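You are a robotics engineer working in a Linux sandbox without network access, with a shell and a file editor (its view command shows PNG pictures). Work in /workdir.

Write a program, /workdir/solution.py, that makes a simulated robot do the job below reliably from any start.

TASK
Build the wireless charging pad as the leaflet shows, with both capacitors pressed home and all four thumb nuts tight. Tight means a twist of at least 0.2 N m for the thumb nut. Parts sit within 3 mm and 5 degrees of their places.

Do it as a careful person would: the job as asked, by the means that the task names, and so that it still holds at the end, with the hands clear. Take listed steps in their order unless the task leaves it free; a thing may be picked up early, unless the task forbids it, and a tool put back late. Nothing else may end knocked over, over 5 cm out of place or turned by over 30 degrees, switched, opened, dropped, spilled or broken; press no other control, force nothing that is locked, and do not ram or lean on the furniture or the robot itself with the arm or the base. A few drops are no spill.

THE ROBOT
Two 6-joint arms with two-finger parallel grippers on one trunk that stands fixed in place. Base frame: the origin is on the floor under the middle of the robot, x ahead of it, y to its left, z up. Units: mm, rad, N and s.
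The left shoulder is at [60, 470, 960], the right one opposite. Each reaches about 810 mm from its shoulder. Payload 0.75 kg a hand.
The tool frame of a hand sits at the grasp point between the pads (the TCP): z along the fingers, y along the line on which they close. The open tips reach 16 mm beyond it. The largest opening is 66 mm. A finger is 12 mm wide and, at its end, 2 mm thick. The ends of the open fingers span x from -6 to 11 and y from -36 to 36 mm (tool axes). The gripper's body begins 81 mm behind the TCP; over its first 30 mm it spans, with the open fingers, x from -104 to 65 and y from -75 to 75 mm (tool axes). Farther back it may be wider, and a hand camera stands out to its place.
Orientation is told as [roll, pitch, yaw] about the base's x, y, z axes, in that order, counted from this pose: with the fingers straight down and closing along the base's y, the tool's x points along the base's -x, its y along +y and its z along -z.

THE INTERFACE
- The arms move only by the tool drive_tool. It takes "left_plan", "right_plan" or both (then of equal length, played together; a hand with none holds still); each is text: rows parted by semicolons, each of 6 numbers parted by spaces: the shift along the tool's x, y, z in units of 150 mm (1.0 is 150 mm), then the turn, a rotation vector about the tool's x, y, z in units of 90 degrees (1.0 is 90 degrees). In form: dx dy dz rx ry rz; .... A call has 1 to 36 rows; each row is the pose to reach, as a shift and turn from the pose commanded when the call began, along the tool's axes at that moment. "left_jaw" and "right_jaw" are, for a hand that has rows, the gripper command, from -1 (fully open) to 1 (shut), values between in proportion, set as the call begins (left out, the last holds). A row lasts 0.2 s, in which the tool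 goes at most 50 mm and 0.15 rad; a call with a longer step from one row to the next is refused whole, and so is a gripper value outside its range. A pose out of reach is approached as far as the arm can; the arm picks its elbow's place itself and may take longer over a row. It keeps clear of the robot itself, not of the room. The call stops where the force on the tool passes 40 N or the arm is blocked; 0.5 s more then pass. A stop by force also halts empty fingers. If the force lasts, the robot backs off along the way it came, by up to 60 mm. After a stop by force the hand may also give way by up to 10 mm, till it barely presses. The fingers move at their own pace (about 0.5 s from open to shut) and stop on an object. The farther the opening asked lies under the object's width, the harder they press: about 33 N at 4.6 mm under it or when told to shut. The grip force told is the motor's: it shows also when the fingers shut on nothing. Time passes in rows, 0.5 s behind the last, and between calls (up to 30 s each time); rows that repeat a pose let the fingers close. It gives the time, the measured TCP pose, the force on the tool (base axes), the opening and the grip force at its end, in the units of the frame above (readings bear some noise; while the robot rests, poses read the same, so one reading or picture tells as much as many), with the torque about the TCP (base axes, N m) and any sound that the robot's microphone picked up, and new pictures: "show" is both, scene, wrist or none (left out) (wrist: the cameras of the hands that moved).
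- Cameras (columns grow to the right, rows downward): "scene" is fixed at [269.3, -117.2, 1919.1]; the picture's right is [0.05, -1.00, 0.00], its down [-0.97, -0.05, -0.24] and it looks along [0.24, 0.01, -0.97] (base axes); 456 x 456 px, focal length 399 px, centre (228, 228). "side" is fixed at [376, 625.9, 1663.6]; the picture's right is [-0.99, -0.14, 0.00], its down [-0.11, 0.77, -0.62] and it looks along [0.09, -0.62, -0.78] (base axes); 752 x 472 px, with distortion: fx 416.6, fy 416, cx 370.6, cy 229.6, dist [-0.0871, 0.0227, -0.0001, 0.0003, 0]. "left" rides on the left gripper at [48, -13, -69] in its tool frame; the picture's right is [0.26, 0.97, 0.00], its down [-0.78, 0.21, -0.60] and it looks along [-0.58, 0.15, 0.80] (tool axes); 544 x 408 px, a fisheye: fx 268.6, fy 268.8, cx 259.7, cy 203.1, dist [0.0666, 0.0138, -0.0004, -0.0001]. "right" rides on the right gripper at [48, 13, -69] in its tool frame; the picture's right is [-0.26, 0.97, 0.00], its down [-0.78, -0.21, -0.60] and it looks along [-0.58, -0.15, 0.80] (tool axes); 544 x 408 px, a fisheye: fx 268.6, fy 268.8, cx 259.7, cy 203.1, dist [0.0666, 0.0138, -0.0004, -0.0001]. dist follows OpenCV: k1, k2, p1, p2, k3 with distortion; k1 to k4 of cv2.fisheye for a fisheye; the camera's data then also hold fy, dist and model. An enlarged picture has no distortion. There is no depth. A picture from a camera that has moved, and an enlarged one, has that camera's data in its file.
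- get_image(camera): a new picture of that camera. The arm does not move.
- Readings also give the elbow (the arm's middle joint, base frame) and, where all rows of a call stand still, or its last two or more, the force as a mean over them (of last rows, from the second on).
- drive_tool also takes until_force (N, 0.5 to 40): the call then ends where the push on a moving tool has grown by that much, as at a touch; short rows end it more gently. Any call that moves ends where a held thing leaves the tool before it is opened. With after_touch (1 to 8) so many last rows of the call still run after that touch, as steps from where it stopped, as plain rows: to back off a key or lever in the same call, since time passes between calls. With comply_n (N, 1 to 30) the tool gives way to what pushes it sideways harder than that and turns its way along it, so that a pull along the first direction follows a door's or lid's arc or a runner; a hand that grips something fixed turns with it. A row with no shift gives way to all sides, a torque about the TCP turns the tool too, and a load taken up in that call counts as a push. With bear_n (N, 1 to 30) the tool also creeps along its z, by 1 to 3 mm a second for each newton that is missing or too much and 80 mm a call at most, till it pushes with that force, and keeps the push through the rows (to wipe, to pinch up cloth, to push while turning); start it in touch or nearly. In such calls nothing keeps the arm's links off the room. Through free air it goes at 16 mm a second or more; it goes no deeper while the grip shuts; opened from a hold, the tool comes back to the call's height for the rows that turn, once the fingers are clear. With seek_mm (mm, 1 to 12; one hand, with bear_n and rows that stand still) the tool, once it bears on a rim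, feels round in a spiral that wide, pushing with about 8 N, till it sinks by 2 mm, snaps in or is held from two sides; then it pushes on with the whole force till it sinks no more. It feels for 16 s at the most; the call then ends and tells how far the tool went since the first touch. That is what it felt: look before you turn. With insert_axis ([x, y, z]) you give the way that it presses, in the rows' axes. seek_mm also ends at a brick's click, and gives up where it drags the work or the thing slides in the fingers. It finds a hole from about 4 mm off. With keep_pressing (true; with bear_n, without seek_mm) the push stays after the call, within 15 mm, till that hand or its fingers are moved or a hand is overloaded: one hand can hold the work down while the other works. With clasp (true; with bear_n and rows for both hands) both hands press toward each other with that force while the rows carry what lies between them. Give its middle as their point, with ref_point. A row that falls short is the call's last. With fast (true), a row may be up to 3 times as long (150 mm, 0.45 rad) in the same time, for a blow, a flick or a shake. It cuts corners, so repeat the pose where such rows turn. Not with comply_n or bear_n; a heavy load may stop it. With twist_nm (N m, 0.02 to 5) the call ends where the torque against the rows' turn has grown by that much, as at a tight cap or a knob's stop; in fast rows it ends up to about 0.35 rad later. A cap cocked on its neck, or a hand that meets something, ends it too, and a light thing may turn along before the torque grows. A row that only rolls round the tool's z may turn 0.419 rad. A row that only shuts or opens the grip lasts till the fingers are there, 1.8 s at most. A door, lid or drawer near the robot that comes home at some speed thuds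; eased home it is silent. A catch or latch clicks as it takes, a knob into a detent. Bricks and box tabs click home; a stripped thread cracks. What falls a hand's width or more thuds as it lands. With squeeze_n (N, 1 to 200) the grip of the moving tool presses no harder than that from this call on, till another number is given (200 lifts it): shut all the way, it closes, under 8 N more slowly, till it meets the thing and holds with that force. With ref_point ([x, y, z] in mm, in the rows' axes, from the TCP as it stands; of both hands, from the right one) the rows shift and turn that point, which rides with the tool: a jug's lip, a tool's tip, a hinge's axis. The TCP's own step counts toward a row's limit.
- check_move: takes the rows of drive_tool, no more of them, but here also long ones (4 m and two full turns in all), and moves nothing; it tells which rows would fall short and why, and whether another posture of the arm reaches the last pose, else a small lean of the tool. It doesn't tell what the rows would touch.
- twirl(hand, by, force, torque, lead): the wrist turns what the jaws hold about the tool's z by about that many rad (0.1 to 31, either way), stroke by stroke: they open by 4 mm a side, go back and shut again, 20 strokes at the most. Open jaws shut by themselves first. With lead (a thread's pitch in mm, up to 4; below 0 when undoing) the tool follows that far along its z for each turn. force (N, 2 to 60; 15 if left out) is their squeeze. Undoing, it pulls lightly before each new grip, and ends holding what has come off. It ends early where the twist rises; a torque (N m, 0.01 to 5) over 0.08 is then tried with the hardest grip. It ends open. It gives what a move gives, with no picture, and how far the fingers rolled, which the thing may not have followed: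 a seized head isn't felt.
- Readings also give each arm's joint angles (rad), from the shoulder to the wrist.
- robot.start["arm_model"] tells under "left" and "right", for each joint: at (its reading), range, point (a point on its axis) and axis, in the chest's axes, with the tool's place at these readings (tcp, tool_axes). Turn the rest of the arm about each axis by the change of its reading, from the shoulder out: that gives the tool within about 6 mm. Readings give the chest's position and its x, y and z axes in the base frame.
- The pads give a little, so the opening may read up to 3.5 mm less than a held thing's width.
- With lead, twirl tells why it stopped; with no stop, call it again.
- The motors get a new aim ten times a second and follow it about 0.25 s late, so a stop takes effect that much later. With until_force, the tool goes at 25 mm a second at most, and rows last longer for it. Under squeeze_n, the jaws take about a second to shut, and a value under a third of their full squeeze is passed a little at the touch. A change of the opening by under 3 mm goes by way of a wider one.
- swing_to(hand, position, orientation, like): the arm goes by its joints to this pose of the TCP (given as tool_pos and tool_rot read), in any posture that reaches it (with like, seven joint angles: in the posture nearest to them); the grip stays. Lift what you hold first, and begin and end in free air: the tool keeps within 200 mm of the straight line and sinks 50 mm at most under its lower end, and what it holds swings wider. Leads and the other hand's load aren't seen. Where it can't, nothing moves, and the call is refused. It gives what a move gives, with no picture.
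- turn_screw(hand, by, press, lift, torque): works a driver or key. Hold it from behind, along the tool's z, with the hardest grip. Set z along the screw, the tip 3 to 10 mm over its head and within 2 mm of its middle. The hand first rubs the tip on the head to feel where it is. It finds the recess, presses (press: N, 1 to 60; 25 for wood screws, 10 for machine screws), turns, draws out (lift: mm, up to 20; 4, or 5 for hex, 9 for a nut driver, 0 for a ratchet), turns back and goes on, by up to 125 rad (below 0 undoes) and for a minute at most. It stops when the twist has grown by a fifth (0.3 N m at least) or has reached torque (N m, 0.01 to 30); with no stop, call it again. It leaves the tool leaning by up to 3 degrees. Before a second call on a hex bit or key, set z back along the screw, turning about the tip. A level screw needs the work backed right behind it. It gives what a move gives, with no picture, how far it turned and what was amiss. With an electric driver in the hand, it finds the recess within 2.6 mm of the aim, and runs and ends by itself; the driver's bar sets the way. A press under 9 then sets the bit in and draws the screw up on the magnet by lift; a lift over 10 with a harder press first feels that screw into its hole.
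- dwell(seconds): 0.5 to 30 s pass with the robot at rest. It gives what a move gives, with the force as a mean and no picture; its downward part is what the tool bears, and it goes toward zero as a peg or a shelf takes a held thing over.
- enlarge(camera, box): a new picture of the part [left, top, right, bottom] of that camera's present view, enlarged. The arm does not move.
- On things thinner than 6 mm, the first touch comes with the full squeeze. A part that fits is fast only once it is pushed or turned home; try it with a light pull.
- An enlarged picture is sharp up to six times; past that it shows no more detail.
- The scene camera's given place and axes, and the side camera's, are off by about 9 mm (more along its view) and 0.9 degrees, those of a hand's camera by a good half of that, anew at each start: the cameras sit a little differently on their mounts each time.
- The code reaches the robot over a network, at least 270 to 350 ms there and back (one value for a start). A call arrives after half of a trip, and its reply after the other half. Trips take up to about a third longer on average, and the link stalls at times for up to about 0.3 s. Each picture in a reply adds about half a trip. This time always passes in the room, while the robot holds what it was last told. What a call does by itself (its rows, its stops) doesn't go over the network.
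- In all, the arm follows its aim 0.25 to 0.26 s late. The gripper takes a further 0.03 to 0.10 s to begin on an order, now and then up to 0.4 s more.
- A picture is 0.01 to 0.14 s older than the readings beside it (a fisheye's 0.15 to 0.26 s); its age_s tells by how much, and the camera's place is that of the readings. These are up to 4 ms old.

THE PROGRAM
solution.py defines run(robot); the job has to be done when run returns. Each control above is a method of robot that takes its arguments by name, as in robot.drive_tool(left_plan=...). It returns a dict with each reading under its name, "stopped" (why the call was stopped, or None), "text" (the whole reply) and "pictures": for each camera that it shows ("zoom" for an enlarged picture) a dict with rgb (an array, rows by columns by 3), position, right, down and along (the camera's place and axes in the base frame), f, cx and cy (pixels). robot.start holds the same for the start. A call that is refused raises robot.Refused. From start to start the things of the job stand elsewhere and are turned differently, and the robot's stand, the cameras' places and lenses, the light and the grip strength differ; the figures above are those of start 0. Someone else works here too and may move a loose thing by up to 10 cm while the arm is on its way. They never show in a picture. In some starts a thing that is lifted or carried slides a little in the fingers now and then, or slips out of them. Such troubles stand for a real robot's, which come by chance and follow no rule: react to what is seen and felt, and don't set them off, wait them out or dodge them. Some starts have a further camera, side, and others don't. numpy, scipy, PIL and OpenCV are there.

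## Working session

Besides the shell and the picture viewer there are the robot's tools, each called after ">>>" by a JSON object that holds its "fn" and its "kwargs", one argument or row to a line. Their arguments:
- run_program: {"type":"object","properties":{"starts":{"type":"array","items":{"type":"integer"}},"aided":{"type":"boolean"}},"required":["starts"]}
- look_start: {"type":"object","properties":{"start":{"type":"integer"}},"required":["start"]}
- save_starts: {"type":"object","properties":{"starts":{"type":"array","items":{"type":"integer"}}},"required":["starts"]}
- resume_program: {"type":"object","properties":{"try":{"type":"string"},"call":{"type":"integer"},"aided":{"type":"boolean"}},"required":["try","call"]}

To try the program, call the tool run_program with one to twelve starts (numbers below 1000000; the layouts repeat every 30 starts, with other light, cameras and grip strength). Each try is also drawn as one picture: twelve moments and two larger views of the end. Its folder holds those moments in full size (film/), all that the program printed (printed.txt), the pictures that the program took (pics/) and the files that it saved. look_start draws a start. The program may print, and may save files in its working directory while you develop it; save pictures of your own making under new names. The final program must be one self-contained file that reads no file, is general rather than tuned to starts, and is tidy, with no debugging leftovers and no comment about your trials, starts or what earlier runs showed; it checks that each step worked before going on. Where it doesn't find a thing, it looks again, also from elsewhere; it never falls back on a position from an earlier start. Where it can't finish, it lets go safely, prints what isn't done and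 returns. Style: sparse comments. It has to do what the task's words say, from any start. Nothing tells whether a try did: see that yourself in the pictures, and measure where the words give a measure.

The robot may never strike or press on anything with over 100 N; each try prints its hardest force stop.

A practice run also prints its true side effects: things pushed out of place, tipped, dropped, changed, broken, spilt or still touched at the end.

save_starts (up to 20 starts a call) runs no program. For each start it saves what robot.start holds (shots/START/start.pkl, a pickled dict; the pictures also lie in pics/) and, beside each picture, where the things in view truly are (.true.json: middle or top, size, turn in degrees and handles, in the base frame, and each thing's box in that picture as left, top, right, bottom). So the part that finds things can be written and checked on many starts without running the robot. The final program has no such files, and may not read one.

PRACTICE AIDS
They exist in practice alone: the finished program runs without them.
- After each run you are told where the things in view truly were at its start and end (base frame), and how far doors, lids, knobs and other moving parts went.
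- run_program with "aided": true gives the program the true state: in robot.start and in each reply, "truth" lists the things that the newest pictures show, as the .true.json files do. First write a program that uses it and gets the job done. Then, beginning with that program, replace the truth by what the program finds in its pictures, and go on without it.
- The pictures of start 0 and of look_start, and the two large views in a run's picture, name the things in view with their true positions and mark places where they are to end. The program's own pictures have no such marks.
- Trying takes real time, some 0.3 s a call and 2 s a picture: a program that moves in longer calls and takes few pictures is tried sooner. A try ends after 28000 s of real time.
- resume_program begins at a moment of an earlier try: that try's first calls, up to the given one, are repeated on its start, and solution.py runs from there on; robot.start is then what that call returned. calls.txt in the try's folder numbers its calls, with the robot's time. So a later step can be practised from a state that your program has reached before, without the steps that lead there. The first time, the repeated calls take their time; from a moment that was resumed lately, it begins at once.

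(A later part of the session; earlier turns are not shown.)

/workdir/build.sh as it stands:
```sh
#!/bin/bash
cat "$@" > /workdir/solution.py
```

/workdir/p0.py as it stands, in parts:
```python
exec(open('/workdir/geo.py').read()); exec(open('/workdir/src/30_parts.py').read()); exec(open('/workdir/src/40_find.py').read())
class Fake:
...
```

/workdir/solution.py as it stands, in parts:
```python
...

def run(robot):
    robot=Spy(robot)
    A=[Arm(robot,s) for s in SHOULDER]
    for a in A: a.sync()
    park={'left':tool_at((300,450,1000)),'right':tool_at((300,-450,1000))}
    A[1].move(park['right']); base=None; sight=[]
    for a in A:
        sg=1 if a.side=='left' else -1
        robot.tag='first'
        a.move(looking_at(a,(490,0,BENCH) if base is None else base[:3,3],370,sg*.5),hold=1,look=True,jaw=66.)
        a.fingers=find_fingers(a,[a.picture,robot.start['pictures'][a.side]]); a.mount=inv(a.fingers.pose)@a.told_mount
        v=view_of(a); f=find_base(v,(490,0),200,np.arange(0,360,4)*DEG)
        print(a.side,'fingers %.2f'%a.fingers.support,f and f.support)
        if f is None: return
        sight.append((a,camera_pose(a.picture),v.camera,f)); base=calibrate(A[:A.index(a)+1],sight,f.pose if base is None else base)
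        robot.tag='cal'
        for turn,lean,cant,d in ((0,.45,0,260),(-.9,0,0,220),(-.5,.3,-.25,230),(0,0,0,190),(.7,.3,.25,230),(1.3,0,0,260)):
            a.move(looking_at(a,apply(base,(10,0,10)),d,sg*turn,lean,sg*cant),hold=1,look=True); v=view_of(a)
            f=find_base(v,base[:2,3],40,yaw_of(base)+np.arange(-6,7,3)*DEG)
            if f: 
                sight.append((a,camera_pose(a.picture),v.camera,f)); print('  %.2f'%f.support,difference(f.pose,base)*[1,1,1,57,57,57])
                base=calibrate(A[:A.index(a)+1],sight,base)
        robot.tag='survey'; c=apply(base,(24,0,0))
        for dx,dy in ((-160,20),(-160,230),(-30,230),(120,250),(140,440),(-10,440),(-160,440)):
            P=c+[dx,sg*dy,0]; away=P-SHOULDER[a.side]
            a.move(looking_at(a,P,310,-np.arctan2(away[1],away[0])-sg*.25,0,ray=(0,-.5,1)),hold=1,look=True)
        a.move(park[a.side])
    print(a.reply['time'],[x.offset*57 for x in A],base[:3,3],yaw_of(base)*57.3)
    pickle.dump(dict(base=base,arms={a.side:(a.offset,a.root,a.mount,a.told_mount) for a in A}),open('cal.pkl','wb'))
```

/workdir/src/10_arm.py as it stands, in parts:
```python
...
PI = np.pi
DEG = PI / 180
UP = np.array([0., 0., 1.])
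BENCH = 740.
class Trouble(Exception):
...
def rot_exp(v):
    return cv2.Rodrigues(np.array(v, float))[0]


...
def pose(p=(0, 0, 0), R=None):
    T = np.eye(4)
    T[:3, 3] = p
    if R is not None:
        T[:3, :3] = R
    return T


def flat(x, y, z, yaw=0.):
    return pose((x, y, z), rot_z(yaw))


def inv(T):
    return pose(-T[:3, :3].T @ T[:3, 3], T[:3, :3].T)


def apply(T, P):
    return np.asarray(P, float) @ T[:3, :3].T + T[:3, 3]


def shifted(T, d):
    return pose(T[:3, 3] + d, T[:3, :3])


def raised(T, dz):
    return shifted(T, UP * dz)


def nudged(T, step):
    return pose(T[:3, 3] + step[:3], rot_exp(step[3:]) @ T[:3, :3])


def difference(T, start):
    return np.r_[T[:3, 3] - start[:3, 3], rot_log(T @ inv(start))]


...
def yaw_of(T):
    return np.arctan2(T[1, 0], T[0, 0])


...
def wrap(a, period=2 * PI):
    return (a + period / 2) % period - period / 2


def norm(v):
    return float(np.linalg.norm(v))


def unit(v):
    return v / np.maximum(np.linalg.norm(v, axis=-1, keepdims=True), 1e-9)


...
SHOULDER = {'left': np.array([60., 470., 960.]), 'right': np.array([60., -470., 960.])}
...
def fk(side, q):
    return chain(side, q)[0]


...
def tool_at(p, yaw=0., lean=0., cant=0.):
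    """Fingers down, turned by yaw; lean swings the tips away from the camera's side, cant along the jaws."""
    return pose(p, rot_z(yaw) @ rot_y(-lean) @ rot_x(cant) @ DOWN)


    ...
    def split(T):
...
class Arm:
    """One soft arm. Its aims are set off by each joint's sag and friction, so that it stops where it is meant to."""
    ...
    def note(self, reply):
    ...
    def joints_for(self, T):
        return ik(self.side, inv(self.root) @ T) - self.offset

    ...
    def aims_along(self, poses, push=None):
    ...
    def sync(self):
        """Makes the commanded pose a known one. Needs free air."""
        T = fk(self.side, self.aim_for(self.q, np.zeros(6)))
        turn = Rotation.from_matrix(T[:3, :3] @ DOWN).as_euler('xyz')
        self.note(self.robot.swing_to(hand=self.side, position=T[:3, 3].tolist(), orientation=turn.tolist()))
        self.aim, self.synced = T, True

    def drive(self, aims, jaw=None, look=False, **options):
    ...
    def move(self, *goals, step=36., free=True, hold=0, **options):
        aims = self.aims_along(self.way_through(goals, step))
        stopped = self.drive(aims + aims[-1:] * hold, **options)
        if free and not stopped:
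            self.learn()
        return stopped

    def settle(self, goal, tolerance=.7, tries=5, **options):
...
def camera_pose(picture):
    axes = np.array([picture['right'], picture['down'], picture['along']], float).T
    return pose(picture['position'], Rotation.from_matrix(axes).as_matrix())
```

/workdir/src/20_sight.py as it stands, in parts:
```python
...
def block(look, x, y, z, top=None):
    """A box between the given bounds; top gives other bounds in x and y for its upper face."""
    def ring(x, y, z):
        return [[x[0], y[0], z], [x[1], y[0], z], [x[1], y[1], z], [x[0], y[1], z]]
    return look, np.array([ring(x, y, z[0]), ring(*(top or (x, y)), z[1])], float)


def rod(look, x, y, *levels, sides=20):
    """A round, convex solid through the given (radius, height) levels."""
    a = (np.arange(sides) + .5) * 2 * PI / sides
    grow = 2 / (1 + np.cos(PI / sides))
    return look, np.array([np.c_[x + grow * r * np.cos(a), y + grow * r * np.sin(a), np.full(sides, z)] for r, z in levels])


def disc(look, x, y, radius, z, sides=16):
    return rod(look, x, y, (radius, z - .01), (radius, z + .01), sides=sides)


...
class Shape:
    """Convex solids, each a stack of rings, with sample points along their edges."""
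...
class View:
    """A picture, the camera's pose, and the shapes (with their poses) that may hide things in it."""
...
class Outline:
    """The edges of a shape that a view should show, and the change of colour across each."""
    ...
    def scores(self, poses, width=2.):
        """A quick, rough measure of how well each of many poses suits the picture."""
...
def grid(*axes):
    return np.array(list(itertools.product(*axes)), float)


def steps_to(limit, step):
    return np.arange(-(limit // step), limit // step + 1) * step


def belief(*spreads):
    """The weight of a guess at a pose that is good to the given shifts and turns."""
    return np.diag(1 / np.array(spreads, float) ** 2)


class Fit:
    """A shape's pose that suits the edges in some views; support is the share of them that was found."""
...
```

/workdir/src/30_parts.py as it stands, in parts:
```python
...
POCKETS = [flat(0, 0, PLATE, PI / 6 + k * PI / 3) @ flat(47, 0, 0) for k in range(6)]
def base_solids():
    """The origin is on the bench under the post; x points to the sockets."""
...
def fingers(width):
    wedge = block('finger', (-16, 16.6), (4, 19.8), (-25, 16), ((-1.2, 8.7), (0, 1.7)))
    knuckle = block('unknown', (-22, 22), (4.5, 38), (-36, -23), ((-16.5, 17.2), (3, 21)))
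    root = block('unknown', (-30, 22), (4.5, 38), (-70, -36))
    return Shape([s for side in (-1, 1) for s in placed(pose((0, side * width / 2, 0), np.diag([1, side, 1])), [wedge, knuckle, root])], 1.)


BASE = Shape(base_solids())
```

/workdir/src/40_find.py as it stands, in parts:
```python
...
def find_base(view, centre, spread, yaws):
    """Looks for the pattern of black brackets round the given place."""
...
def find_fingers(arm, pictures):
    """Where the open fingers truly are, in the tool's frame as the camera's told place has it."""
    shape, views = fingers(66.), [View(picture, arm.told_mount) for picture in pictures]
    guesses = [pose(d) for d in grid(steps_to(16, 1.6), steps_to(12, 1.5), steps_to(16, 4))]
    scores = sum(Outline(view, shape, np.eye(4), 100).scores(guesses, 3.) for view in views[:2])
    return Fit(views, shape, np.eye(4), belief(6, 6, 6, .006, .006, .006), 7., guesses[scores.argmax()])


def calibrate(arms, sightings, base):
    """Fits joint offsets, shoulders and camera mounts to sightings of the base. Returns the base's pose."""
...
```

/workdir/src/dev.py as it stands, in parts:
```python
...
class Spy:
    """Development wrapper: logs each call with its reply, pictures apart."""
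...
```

View /workdir/v/a.png

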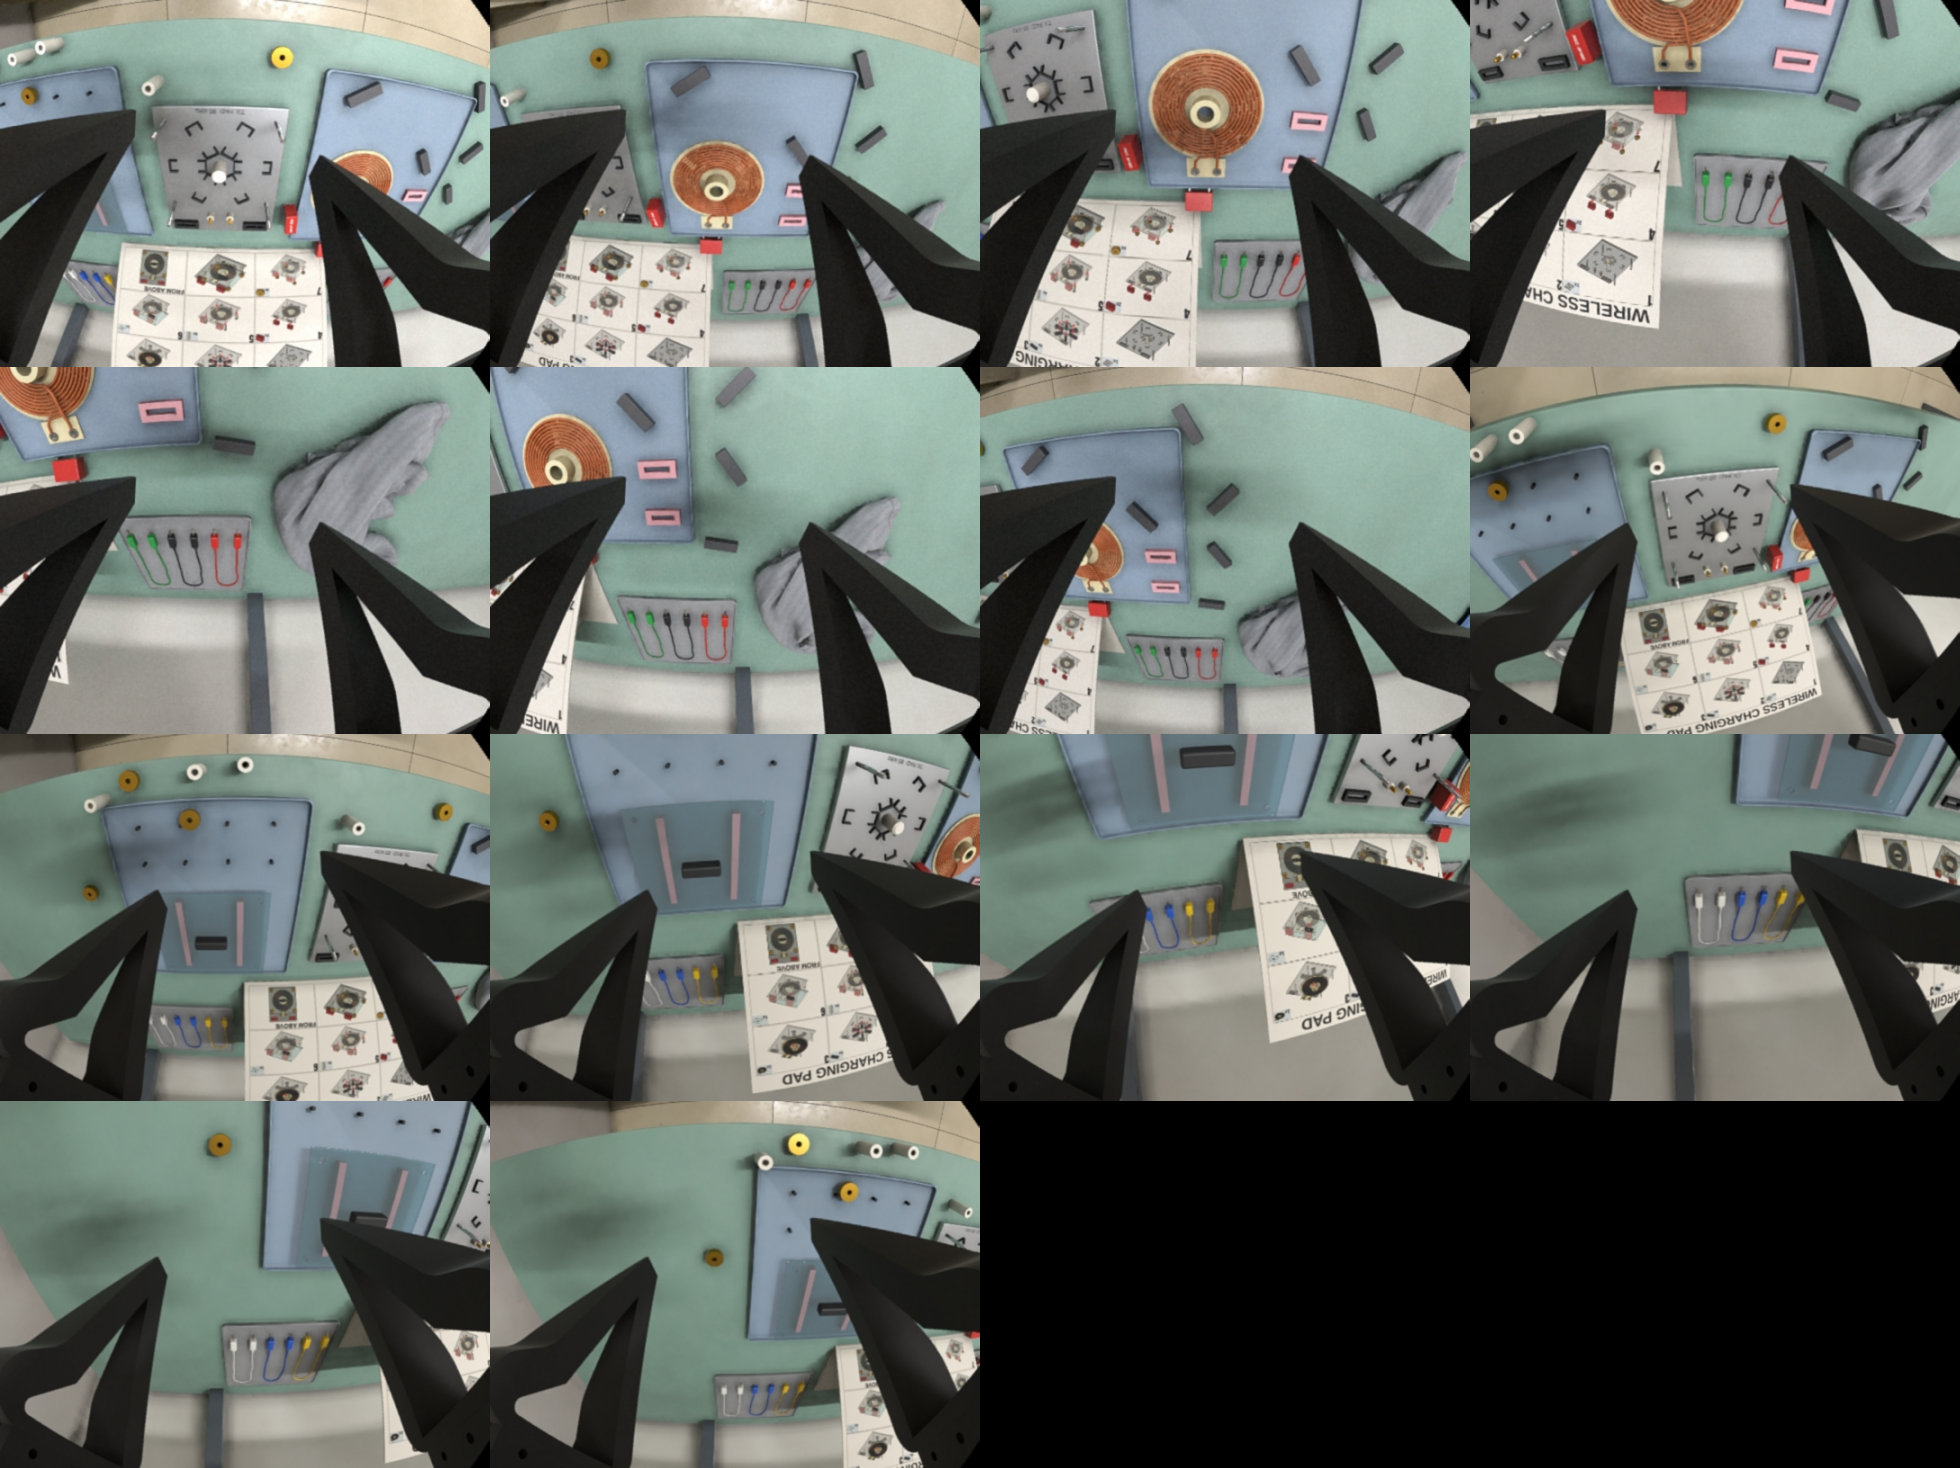

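```bash
cd /workdir && python3 - <<'E'
s=open('src/30_parts.py').read()
s=s.replace("BASE = Shape(base_solids())","""def coil_solids():
    solids = [rod('beige', 0, 0, (74, 0), (74, 3.6), sides=40), rod('copper', 0, 0, (69.4, 3.6), (69.4, 4.8), (68.4, 5.8), sides=40),
              disc('beige', 0, 0, 28.5, 5.8, 28), rod('beige', 0, 0, (17.8, 3.6), (17.8, 24), sides=24),
              disc('hole', 0, 0, 10.6, 24, 20), block('beige', (70, 106), (-27.8, 27.8), (0, 3.2))]
    return solids + [disc('eyelet', 96, y, 7, 3.7) for y in (-16, 16)]


BASE = Shape(base_solids())
BAR = Shape([block('ferrite', (-24.9, 24.9), (-7.4, 7.4), (-5.9, 5.9))], 1.)
COIL = Shape(coil_solids())
CAPACITOR = Shape([block('red', (-20.8, 20.8), (-9.75, 9.75), (-14.8, 14.8))]
                  + [block('steel', (x - 1, x + 1), (-2.5, 2.5), (-21, -14.8)) for x in (-15, 15)], 1.)
SPACER = Shape([rod('white', 0, 0, (7.95, -20), (7.95, 20))] + [disc('eyelet', 0, 0, 3.6, z) for z in (-20, 20)], 1.)
COVER = Shape([block('tint', (-84, 84), (-88, 88), (0, 4)), block('black', (-6.8, 6.8), (-24.4, 24.4), (4, 21.5))], 1.5)
NUT = Shape([rod('gold', 0, 0, (12.3, -3), (12.3, 7), sides=24), rod('gold', 0, 0, (7, -7), (7, -3), sides=16)]
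            + [disc('black', 0, 0, 3.3, z) for z in (-7, 7)], 1.)""")
open('src/30_parts.py','w').write(s)
E
cat > x7.py <<'E'
def view_of(arm, picture=None, others=()):
    tool = arm.tool
    return View(picture or arm.picture, tool @ arm.mount, [(fingers(arm.width), tool)]+list(others))

def looking_at(arm, point, distance, turn=0., lean=0., cant=0., ray=(0, -.33, 1)):
    away = np.asarray(point) - SHOULDER[arm.side]
    for extra in np.arange(0, .7, .05):
        T = tool_at((0, 0, 0), np.arctan2(away[1], away[0]) + turn, lean, cant)
        T = pose(R=rot_exp(unit(np.cross(away, UP)) * extra)) @ T
        T = shifted(T, point - apply(T @ arm.mount, unit(np.array(ray)) * distance))
        if arm.joints_for(T)[2] > .6: break
    return T
K=np.array([1,1,1,57.3,57.3,57.3])
park={'left':tool_at((300,450,1000)),'right':tool_at((300,-450,1000))}
def setup(robot):
    A=[Arm(robot,s) for s in SHOULDER]
    for a in A: a.sync()
    A[1].move(park['right']); base=None; sight=[]
    for a in A:
        sg=1 if a.side=='left' else -1
        a.move(looking_at(a,(490,0,BENCH) if base is None else base[:3,3],370,sg*.5),hold=1,look=True,jaw=66.)
        a.fingers=find_fingers(a,[a.picture,robot.start['pictures'][a.side]]); a.mount=inv(a.fingers.pose)@a.told_mount
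        v=view_of(a); f=find_base(v,(490,0),200,np.arange(0,360,4)*DEG)
        sight.append((a,camera_pose(a.picture),v.camera,f)); base=calibrate(A[:A.index(a)+1],sight,f.pose if base is None else base)
        for turn,lean,cant,d in ((0,.45,0,260),(-.9,0,0,220),(-.5,.3,-.25,230),(0,0,0,190),(.7,.3,.25,230),(1.3,0,0,260)):
            a.move(looking_at(a,apply(base,(10,0,10)),d,sg*turn,lean,sg*cant),hold=1,look=True); v=view_of(a)
            f=find_base(v,base[:2,3],40,yaw_of(base)+np.arange(-6,7,3)*DEG)
            if f: 
                sight.append((a,camera_pose(a.picture),v.camera,f)); base=calibrate(A[:A.index(a)+1],sight,base)
        a.move(park[a.side])
    pickle.dump(dict(base=base,arms={a.side:(a.offset,a.root,a.mount,a.told_mount) for a in A}),open('cal.pkl','wb'))
    b=[t for t in robot.start['truth'] if t['name']=='pad base'][0]
    return A,base,base@inv(flat(*b['centre'][:2],740,(b['yaw']+90)*DEG)@flat(-24,0,0))
def coarse(views,shape,T,sh=8,turn=0):
    G=[nudged(T,np.r_[d[:2],0,0,0,d[2]]) for d in grid(steps_to(sh,1.),steps_to(sh,1.),steps_to(turn*DEG,3*DEG) if turn else [0])]
    s=sum(o.scores(G,3.) for o in (Outline(v,shape,T,120) for v in views) if len(o)); return G[s.argmax()]
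def st(a,msg=''):
    print('%d t%.0f %s'%(a.robot.n,a.reply['time'],msg),'w%.1f g%.0f'%(a.width,a.reply[a.side+'_grip_force']),'F',a.force.round(0),'M',a.moment,a.reply['stopped'] or '',a.reply.get('sound',''))
def tip_at(p,yaw,lean): return tool_at(p,yaw,lean)@pose((-3.7,0,-16))
def pick(a,shape,P,G,jaw,turn=6,lift=70):
    a.robot.tag='pre'; a.move(raised(a.tool,0),raised(P@G,110)); a.move(raised(P@G,45),jaw=jaw,hold=1,look=True)
    v=view_of(a); f=Fit([v],shape,P,belief(6,6,.4,.01,.01,.1),5,coarse([v],shape,P,10,turn))
    print('pre %.2f'%f.support,difference(f.pose,P)*K); P=f.pose
    a.robot.tag='grasp'; a.move(P@G,step=15); a.settle(P@G,1.,2); print('at',difference(a.tool,P@G)*K); held=inv(a.tool)@P
    a.drive([a.aim]*5,jaw=0,look=True); st(a,'shut')
    a.robot.tag='held'; a.move(raised(a.tool,lift),look=True,hold=1); st(a,'lifted')
    return inhand(a,shape,held)
def inhand(a,shape,held):
    f=Fit([view_of(a)],shape,a.tool@held,belief(2,2,2,.06,.06,.06),7); print('inhand %.2f'%f.support,difference(inv(a.tool)@f.pose,held)*K,np.diag(np.linalg.inv(f.weight))**.5*K)
    return inv(a.tool)@f.pose
def hover(a,shape,held,base,seat,up,high=70):
    a.robot.tag='hover'
    a.move(raised(base@seat@inv(held),high)); a.move(raised(base@seat@inv(held),up+4),look=True,hold=1)
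    held=inhand(a,shape,held)
    f=Fit([view_of(a,others=[(shape,a.tool@held)])],BASE,base,belief(2,2,1,.005,.005,.02),5); print('base %.2f'%f.support,f.count,difference(f.pose,base)*K); base=f.pose
    goal=raised(base@seat@inv(held),up); n=a.robot.n; a.settle(goal,.5,6); print('settled',a.robot.n-n,difference(a.tool,goal)*K,'q2 %.2f'%a.q[2]); st(a)
    return base@seat@inv(held),held
def release(a,jaw,up=60):
    a.robot.tag='release'; a.drive([a.aim]*4,jaw=jaw,look=True); a.move(raised(a.tool,up),look=True,hold=1)
def check(a,shape,T,base):
    f=Fit([view_of(a,others=[(BASE,base)])],shape,T,belief(3,3,3,.06,.06,.06),6); print('check %.2f'%f.support,difference(f.pose,T)*K)
E
cat > e7.py <<'E'
def run(robot):
    robot=Spy(robot); truth=robot.start['truth']; start=int(os.getcwd().split('start')[-1])
    (L,R),base,X=setup(robot)
    def things(n,a): return sorted([t for t in truth if t['name']==n and t['tilt']==0],key=lambda t:norm(np.array(t['centre'][:2])-[450,SHOULDER[a.side][1]*.6]))
    def at(t,dz=0): return X@flat(*t['centre'][:2],t['centre'][2]+dz,t['yaw']*DEG)
    if start in (3,23):
        a=R; t=things('spacer',a)[0]; P=flat(*at(t)[:3,3]); G=tip_at((0,0,6),.6,0)
        held=pick(a,SPACER,P,G,34); seat=inv(base)@flat(*apply(base,(-70,-74,30)))
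        goal,held=hover(a,SPACER,held,base,seat,60,80)
        a.move(raised(goal,1),step=10,free=False,look=True); print('down',difference(a.tool,goal)*K); st(a); release(a,30,80); check(a,SPACER,base@seat,base)
        t=things('thumb nut',a)[0]; P=flat(*at(t)[:3,3]); G=tip_at((0,0,0),.6,0)
        held=pick(a,NUT,P,G,40,0,90); seat=inv(base)@flat(*apply(base,(-70,-74,74)))
        goal,held=hover(a,NUT,held,base,seat,3,30); robot.enlarge(camera='right',box=[200,120,320,240])
        a.move(raised(goal,-4),step=5,free=False,hold=2,look=True); print('down',difference(a.tool,goal)*K); st(a)
        robot.tag='twirl'
        for k in range(8):
            r=robot.twirl(hand='right',by=6.28 if k<3 else 20.,lead=1.,torque=.3); a.note(r); print(r['text'].split('time:')[0][:400],[k for k in r if not k.startswith(('left','right_'))] if k==0 else ''); st(a); print(difference(a.tool,goal)*K)
            a.note(robot.get_image(camera='right')); h=inhand(a,NUT,held); print('nut',apply(inv(base),(a.tool@h)[:3,3])); held=h
            if r['stopped']: break
        a.sync(); release(a,50)
    if start in (14,20):
        a=L; t=things('ferrite bar',a)[0]; P=at(t); 
        if abs(wrap(yaw_of(P)))>PI/2: P=P@flat(0,0,0,PI)
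        G=tip_at((0,0,-3),0,.15)
        held=pick(a,BAR,P,G,30); seat=POCKETS[2]@flat(0,0,6,PI)
        goal,held=hover(a,BAR,held,base,seat,8)
        a.move(raised(goal,-1),step=6,free=False,hold=1,look=True); print('down',difference(a.tool,goal)*K); st(a); release(a,24,80); check(a,BAR,base@seat,base)
        t=things('film capacitor',a)[0]; P=at(t,3)
        if wrap(yaw_of(P))<0: P=P@flat(0,0,0,PI)
        G=tip_at((0,0,2),-PI/2,.45)
        held=pick(a,CAPACITOR,P,G,60,6,80); seat=flat(120,60,32,PI/2)
        goal,held=hover(a,CAPACITOR,held,base,seat,9,70); robot.enlarge(camera='left',box=[160,80,360,280])
        a.move(raised(goal,3),step=5,free=False,hold=2,look=True); print('down',difference(a.tool,goal)*K); st(a)
        for f in (3,6,10,14,18,24):
            a.drive(a.aims_along([goal],push=-UP*f)*3); print('push',f,difference(a.tool,goal)*K); st(a); print(a.reply['text'].split('time:')[0][:200],[l for l in a.reply['text'].split('\n') if 'sound' in l.lower() or 'click' in l.lower()])
        a.move(a.tool,free=False,hold=2,look=True); inhand(a,CAPACITOR,held); release(a,60,60); check(a,CAPACITOR,base@seat,base)
    if start in (2,19):
        a=L; T=tip_at(apply(base,(0,0,24)),-.8,.45)
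        a.move(raised(T,90),jaw=40); a.move(T); a.settle(T,1,2); a.drive([a.aim]*5,jaw=0,look=True); st(a,'post')
        T=a.tool
        for d in (10,20,30,40,50,60,70,80):
            a.move(shifted(T,[-d,0,0]),step=5,free=False,hold=1); print('drag',d,difference(a.tool,T)*K); st(a)
        a.move(a.tool,free=False,hold=2); release(a,50,100)
        f=find_base(view_of(a),base[:2,3],120,np.arange(-40,40,4)*DEG); print(f and difference(f.pose,base)*K)
        a=R; a2=L; L.move(park['left'])
        t=things('clear cover',a)[0]; P=flat(*at(t)[:2,3],759,yaw_of(at(t))+PI/2); G=tip_at((0,0,8),PI/2,0.)
        held=pick(a,COVER,P,G,34,3,40); a.note(robot.dwell(seconds=1)); st(a); a.move(raised(P@inv(held),-1),step=10,free=False); release(a,34); R.move(park['right'])
        a=L; t=things('copper coil',a)[0]; P=flat(*at(t)[:2,3],745,yaw_of(at(t))+PI/2)@flat(-16,0,0); G=tip_at((0,0,10),-PI/2*.5,0.3)
        held=pick(a,COIL,P,G,60,3,40); a.note(robot.dwell(seconds=1)); st(a); print(difference(a.tool,fk('left',a.goal+a.offset))*K); a.move(raised(P@inv(held),-1),step=10,free=False); release(a,60)
E
./build.sh src/10_arm.py src/20_sight.py src/30_parts.py src/40_find.py src/dev.py x7.py e7.py && sed -i 's/^def run(robot):/def run(robot):\n    sys.stdout=open("out.txt","w",buffering=1)/' solution.py && python3 -c "exec(open('solution.py').read())"
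```

```text
(no output)
```

>>> {"fn": "run_program", "kwargs": {
  "starts": [3,23,14,20,2,19],
  "aided": true
}}

```text
start 3: the program crashed; ended at 161 s after 47 calls; force stops 0; side effects: none; picture: runs/011_start3/film.png
truly, at the start (base frame, mm): pad base middle [446.0, -54.0, 774.0], turned -93.0 degrees; ferrite bar middle [280.0, 403.0, 746.0], turned -79.0 degrees; ferrite bar middle [394.0, 302.0, 751.0], turned -5.0 degrees; ferrite bar middle [623.0, 181.0, 746.0], turned 0.0 degrees; ferrite bar middle [511.0, 381.0, 746.0], turned 162.0 degrees; ferrite bar middle [280.0, -123.0, 746.0], turned 88.0 degrees; ferrite bar middle [325.0, 251.0, 751.0], turned -153.0 degrees; copper coil middle [481.0, 160.0, 757.0], turned -90.0 degrees; clear cover middle [491.0, -325.0, 770.0], turned -90.0 degrees; spacer middle [441.0, -444.0, 765.0], turned -134.0 degrees; spacer middle [309.0, -261.0, 765.0], turned -72.0 degrees; spacer middle [349.0, -256.0, 765.0], turned 2.0 degrees; spacer middle [564.0, -206.0, 765.0], turned 76.0 degrees; film capacitor middle [346.0, 407.0, 758.0], turned 77.0 degrees; film capacitor middle [653.0, 273.0, 758.0], turned 53.0 degrees; thumb nut middle [265.0, -491.0, 747.0], turned -5.0 degrees
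truly, at the end (base frame, mm): pad base middle [446.0, -54.0, 774.0], turned -93.0 degrees; ferrite bar middle [280.0, 403.0, 746.0], turned -79.0 degrees; ferrite bar middle [394.0, 302.0, 751.0], turned -5.0 degrees; ferrite bar middle [623.0, 181.0, 746.0], turned 0.0 degrees; ferrite bar middle [511.0, 381.0, 746.0], turned 162.0 degrees; ferrite bar middle [280.0, -123.0, 746.0], turned 88.0 degrees; ferrite bar middle [325.0, 251.0, 751.0], turned -153.0 degrees; copper coil middle [481.0, 160.0, 757.0], turned -90.0 degrees; clear cover middle [491.0, -325.0, 770.0], turned -90.0 degrees; spacer middle [441.0, -444.0, 765.0], turned -134.0 degrees; spacer middle [309.0, -261.0, 765.0], turned -72.0 degrees; spacer middle [348.0, -123.0, 771.0], turned 1.0 degrees; spacer middle [564.0, -206.0, 765.0], turned 76.0 degrees; film capacitor middle [346.0, 407.0, 758.0], turned 77.0 degrees; film capacitor middle [653.0, 273.0, 758.0], turned 53.0 degrees; thumb nut middle [348.0, -123.0, 807.0], turned -10.0 degrees
Traceback (most recent call last):
  File "solution.py", line 839, in run
    a.note(robot.get_image(camera='right')); h=inhand(a,NUT,held); print('nut',apply(inv(base),(a.tool@h)[:3,3])); held=h
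    ~~~~~~^^^^^^^^^^^^^^^^^^^^^^^^^^^^^^^^^
  File "solution.py", line 224, in note
    turn = Rotation.from_euler('xyz', reply[side + '_tool_rot']).as_matrix()
                                      ~~~~~^^^^^^^^^^^^^^^^^^^^
KeyError: 'right_tool_rot'

start 23: the program crashed; ended at 187 s after 52 calls; force stops 0; side effects: none; picture: runs/011_start23/film.png
truly, at the start (base frame, mm): pad base middle [483.0, -99.0, 774.0], turned -85.0 degrees; ferrite bar middle [544.0, 342.0, 746.0], turned -111.0 degrees; ferrite bar middle [309.0, 42.0, 746.0], turned -67.0 degrees; ferrite bar middle [501.0, 240.0, 751.0], turned 102.0 degrees; ferrite bar middle [397.0, 346.0, 746.0], turned 98.0 degrees; ferrite bar middle [400.0, 88.0, 751.0], turned -157.0 degrees; ferrite bar middle [402.0, 166.0, 751.0], turned -126.0 degrees; copper coil middle [531.0, 110.0, 757.0], turned -90.0 degrees; clear cover middle [541.0, -375.0, 770.0], turned -90.0 degrees; spacer middle [442.0, -578.0, 760.0], turned -63.0 degrees; spacer middle [317.0, -75.0, 760.0], turned 159.0 degrees; spacer middle [314.0, -204.0, 760.0], turned -11.0 degrees; spacer middle [437.0, -257.0, 765.0], turned 38.0 degrees; film capacitor middle [296.0, 182.0, 758.0], turned 74.0 degrees; film capacitor middle [500.0, 337.0, 758.0], turned 96.0 degrees; thumb nut middle [312.0, -478.0, 747.0], turned 34.0 degrees
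truly, at the end (base frame, mm): pad base middle [483.0, -99.0, 774.0], turned -85.0 degrees; ferrite bar middle [544.0, 342.0, 746.0], turned -111.0 degrees; ferrite bar middle [309.0, 42.0, 746.0], turned -67.0 degrees; ferrite bar middle [501.0, 240.0, 751.0], turned 102.0 degrees; ferrite bar middle [397.0, 346.0, 746.0], turned 98.0 degrees; ferrite bar middle [400.0, 88.0, 751.0], turned -157.0 degrees; ferrite bar middle [402.0, 166.0, 751.0], turned -126.0 degrees; copper coil middle [531.0, 110.0, 757.0], turned -90.0 degrees; clear cover middle [541.0, -375.0, 770.0], turned -90.0 degrees; spacer middle [442.0, -578.0, 760.0], turned -63.0 degrees; spacer middle [317.0, -75.0, 760.0], turned 159.0 degrees; spacer middle [314.0, -204.0, 760.0], turned -11.0 degrees; spacer middle [397.0, -182.0, 771.0], turned 40.0 degrees; film capacitor middle [296.0, 182.0, 758.0], turned 74.0 degrees; film capacitor middle [500.0, 337.0, 758.0], turned 96.0 degrees; thumb nut middle [397.0, -182.0, 807.0], turned 84.0 degrees
Traceback (most recent call last):
  File "solution.py", line 839, in run
    a.note(robot.get_image(camera='right')); h=inhand(a,NUT,held); print('nut',apply(inv(base),(a.tool@h)[:3,3])); held=h
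    ~~~~~~^^^^^^^^^^^^^^^^^^^^^^^^^^^^^^^^^
  File "solution.py", line 224, in note
    turn = Rotation.from_euler('xyz', reply[side + '_tool_rot']).as_matrix()
                                      ~~~~~^^^^^^^^^^^^^^^^^^^^
KeyError: 'right_tool_rot'

start 14: the program ran to its end; ended at 144 s after 57 calls; force stops 1, the hardest at 40 N; side effects: none; picture: runs/011_start14/film.png
truly, at the start (base frame, mm): pad base middle [500.0, 90.0, 774.0], turned -90.0 degrees; ferrite bar middle [336.0, 150.0, 746.0], turned -1.0 degrees; ferrite bar middle [348.0, 330.0, 751.0], turned 74.0 degrees; ferrite bar middle [293.0, 255.0, 746.0], turned -77.0 degrees; ferrite bar middle [432.0, 557.0, 746.0], turned -64.0 degrees; ferrite bar middle [297.0, 490.0, 746.0], turned 68.0 degrees; ferrite bar middle [380.0, 250.0, 751.0], turned 0.0 degrees; copper coil middle [531.0, 310.0, 757.0], turned -90.0 degrees; clear cover middle [541.0, -175.0, 770.0], turned -90.0 degrees; spacer middle [652.0, -108.0, 760.0], turned -179.0 degrees; spacer middle [295.0, -358.0, 760.0], turned -43.0 degrees; spacer middle [426.0, -255.0, 765.0], turned 5.0 degrees; spacer middle [307.0, -126.0, 760.0], turned -90.0 degrees; film capacitor middle [704.0, 347.0, 758.0], turned -97.0 degrees; film capacitor middle [434.0, 454.0, 763.0], turned -103.0 degrees; thumb nut middle [346.0, 66.0, 747.0], turned 88.0 degrees
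truly, at the end (base frame, mm): pad base middle [500.0, 90.0, 774.0], turned -90.0 degrees; ferrite bar middle [336.0, 150.0, 746.0], turned -1.0 degrees; ferrite bar middle [348.0, 330.0, 751.0], turned 74.0 degrees; ferrite bar middle [293.0, 255.0, 746.0], turned -77.0 degrees; ferrite bar middle [432.0, 557.0, 746.0], turned -64.0 degrees; ferrite bar middle [297.0, 490.0, 746.0], turned 68.0 degrees; ferrite bar middle [435.0, 113.0, 757.0], turned -30.0 degrees; copper coil middle [531.0, 310.0, 757.0], turned -90.0 degrees; clear cover middle [541.0, -175.0, 770.0], turned -90.0 degrees; spacer middle [652.0, -108.0, 760.0], turned -179.0 degrees; spacer middle [295.0, -358.0, 760.0], turned -43.0 degrees; spacer middle [426.0, -255.0, 765.0], turned 5.0 degrees; spacer middle [307.0, -126.0, 760.0], turned -90.0 degrees; film capacitor middle [704.0, 347.0, 758.0], turned -97.0 degrees; film capacitor middle [575.0, 150.0, 761.0], turned -90.0 degrees; thumb nut middle [346.0, 66.0, 747.0], turned 88.0 degrees

start 20: the program ran to its end; ended at 153 s after 63 calls; force stops 2, the hardest at 43 N; side effects: none; picture: runs/011_start20/film.png
truly, at the start (base frame, mm): pad base middle [497.0, 83.0, 774.0], turned -93.0 degrees; ferrite bar middle [301.0, 464.0, 746.0], turned 100.0 degrees; ferrite bar middle [310.0, 242.0, 746.0], turned 100.0 degrees; ferrite bar middle [486.0, 432.0, 751.0], turned -93.0 degrees; ferrite bar middle [588.0, 561.0, 746.0], turned 115.0 degrees; ferrite bar middle [439.0, 425.0, 751.0], turned 82.0 degrees; ferrite bar middle [416.0, 533.0, 746.0], turned -25.0 degrees; copper coil middle [531.0, 310.0, 757.0], turned -90.0 degrees; clear cover middle [541.0, -175.0, 770.0], turned -90.0 degrees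; spacer middle [335.0, 114.0, 760.0], turned 68.0 degrees; spacer middle [415.0, -216.0, 765.0], turned -61.0 degrees; spacer middle [420.0, -297.0, 765.0], turned 87.0 degrees; spacer middle [297.0, -230.0, 760.0], turned 59.0 degrees; film capacitor middle [521.0, 524.0, 758.0], turned -139.0 degrees; film capacitor middle [343.0, 529.0, 758.0], turned -157.0 degrees; thumb nut middle [401.0, -56.0, 752.0], turned -52.0 degrees
truly, at the end (base frame, mm): pad base middle [499.0, 83.0, 774.0], turned -94.0 degrees; ferrite bar middle [301.0, 464.0, 746.0], turned 100.0 degrees; ferrite bar middle [310.0, 242.0, 746.0], turned 100.0 degrees; ferrite bar middle [486.0, 432.0, 751.0], turned -93.0 degrees; ferrite bar middle [588.0, 561.0, 746.0], turned 115.0 degrees; ferrite bar middle [435.0, 111.0, 757.0], turned -34.0 degrees; ferrite bar middle [416.0, 533.0, 746.0], turned -25.0 degrees; copper coil middle [531.0, 310.0, 757.0], turned -90.0 degrees; clear cover middle [541.0, -175.0, 770.0], turned -90.0 degrees; spacer middle [335.0, 114.0, 760.0], turned 68.0 degrees; spacer middle [415.0, -216.0, 765.0], turned -61.0 degrees; spacer middle [420.0, -297.0, 765.0], turned 87.0 degrees; spacer middle [297.0, -230.0, 760.0], turned 59.0 degrees; film capacitor middle [580.0, 133.0, 766.0], turned -100.0 degrees; film capacitor middle [343.0, 529.0, 758.0], turned -157.0 degrees; thumb nut middle [401.0, -56.0, 752.0], turned -52.0 degrees

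start 2: the program ran to its end; ended at 153 s after 54 calls; force stops 0; side effects: none; picture: runs/011_start2/film.png
truly, at the start (base frame, mm): pad base middle [500.0, 40.0, 774.0], turned -90.0 degrees; ferrite bar middle [586.0, 156.0, 746.0], turned -173.0 degrees; ferrite bar middle [611.0, 467.0, 746.0], turned -129.0 degrees; ferrite bar middle [352.0, 491.0, 746.0], turned 31.0 degrees; ferrite bar middle [448.0, 374.0, 751.0], turned -50.0 degrees; ferrite bar middle [699.0, 371.0, 746.0], turned 100.0 degrees; ferrite bar middle [307.0, 428.0, 746.0], turned 115.0 degrees; copper coil middle [531.0, 260.0, 757.0], turned -90.0 degrees; clear cover middle [541.0, -225.0, 770.0], turned -90.0 degrees; spacer middle [571.0, -403.0, 760.0], turned 76.0 degrees; spacer middle [601.0, -107.0, 765.0], turned 134.0 degrees; spacer middle [355.0, 102.0, 760.0], turned 174.0 degrees; spacer middle [494.0, -368.0, 760.0], turned -3.0 degrees; film capacitor middle [360.0, 354.0, 763.0], turned -44.0 degrees; film capacitor middle [525.0, 514.0, 758.0], turned -32.0 degrees; thumb nut middle [320.0, -15.0, 747.0], turned -109.0 degrees
truly, at the end (base frame, mm): pad base middle [441.0, 56.0, 774.0], turned -89.0 degrees; ferrite bar middle [586.0, 157.0, 746.0], turned -175.0 degrees; ferrite bar middle [611.0, 467.0, 746.0], turned -129.0 degrees; ferrite bar middle [352.0, 491.0, 746.0], turned 31.0 degrees; ferrite bar middle [448.0, 374.0, 751.0], turned -50.0 degrees; ferrite bar middle [699.0, 371.0, 746.0], turned 100.0 degrees; ferrite bar middle [307.0, 428.0, 746.0], turned 115.0 degrees; copper coil middle [532.0, 259.0, 757.0], turned -89.0 degrees; clear cover middle [540.0, -225.0, 770.0], turned -90.0 degrees; spacer middle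 [571.0, -403.0, 760.0], turned 76.0 degrees; spacer middle [601.0, -107.0, 765.0], turned 134.0 degrees; spacer middle [319.0, 103.0, 760.0], turned 166.0 degrees; spacer middle [494.0, -368.0, 760.0], turned -3.0 degrees; film capacitor middle [360.0, 354.0, 763.0], turned -44.0 degrees; film capacitor middle [525.0, 514.0, 758.0], turned -32.0 degrees; thumb nut middle [316.0, -15.0, 747.0], turned -106.0 degrees

start 19: the program ran to its end; ended at 157 s after 57 calls; force stops 0; side effects: none; picture: runs/011_start19/film.png
truly, at the start (base frame, mm): pad base middle [502.0, 55.0, 774.0], turned -90.0 degrees; ferrite bar middle [304.0, 318.0, 746.0], turned 111.0 degrees; ferrite bar middle [325.0, 102.0, 746.0], turned 60.0 degrees; ferrite bar middle [445.0, 377.0, 751.0], turned 82.0 degrees; ferrite bar middle [453.0, 495.0, 746.0], turned 71.0 degrees; ferrite bar middle [301.0, -21.0, 746.0], turned -86.0 degrees; ferrite bar middle [374.0, 386.0, 751.0], turned -101.0 degrees; copper coil middle [531.0, 260.0, 757.0], turned -90.0 degrees; clear cover middle [541.0, -225.0, 770.0], turned -90.0 degrees; spacer middle [383.0, -80.0, 760.0], turned 74.0 degrees; spacer middle [295.0, -275.0, 760.0], turned -175.0 degrees; spacer middle [358.0, -221.0, 765.0], turned 156.0 degrees; spacer middle [340.0, -15.0, 760.0], turned -51.0 degrees; film capacitor middle [367.0, 468.0, 750.0], turned 179.0 degrees; film capacitor middle [537.0, 438.0, 764.0], turned 157.0 degrees; thumb nut middle [337.0, 38.0, 747.0], turned 132.0 degrees
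truly, at the end (base frame, mm): pad base middle [441.0, 68.0, 774.0], turned -89.0 degrees; ferrite bar middle [304.0, 318.0, 746.0], turned 111.0 degrees; ferrite bar middle [314.0, 102.0, 746.0], turned 79.0 degrees; ferrite bar middle [445.0, 377.0, 751.0], turned 82.0 degrees; ferrite bar middle [453.0, 495.0, 746.0], turned 71.0 degrees; ferrite bar middle [301.0, -21.0, 746.0], turned -86.0 degrees; ferrite bar middle [374.0, 386.0, 751.0], turned -101.0 degrees; copper coil middle [531.0, 260.0, 757.0], turned -89.0 degrees; clear cover middle [543.0, -224.0, 770.0], turned -90.0 degrees; spacer middle [383.0, -80.0, 760.0], turned 74.0 degrees; spacer middle [295.0, -275.0, 760.0], turned -175.0 degrees; spacer middle [358.0, -221.0, 765.0], turned 156.0 degrees; spacer middle [322.0, -16.0, 760.0], turned -44.0 degrees; film capacitor middle [367.0, 468.0, 750.0], turned 179.0 degrees; film capacitor middle [537.0, 438.0, 764.0], turned 157.0 degrees; thumb nut middle [316.0, 37.0, 747.0], turned 136.0 degrees
```

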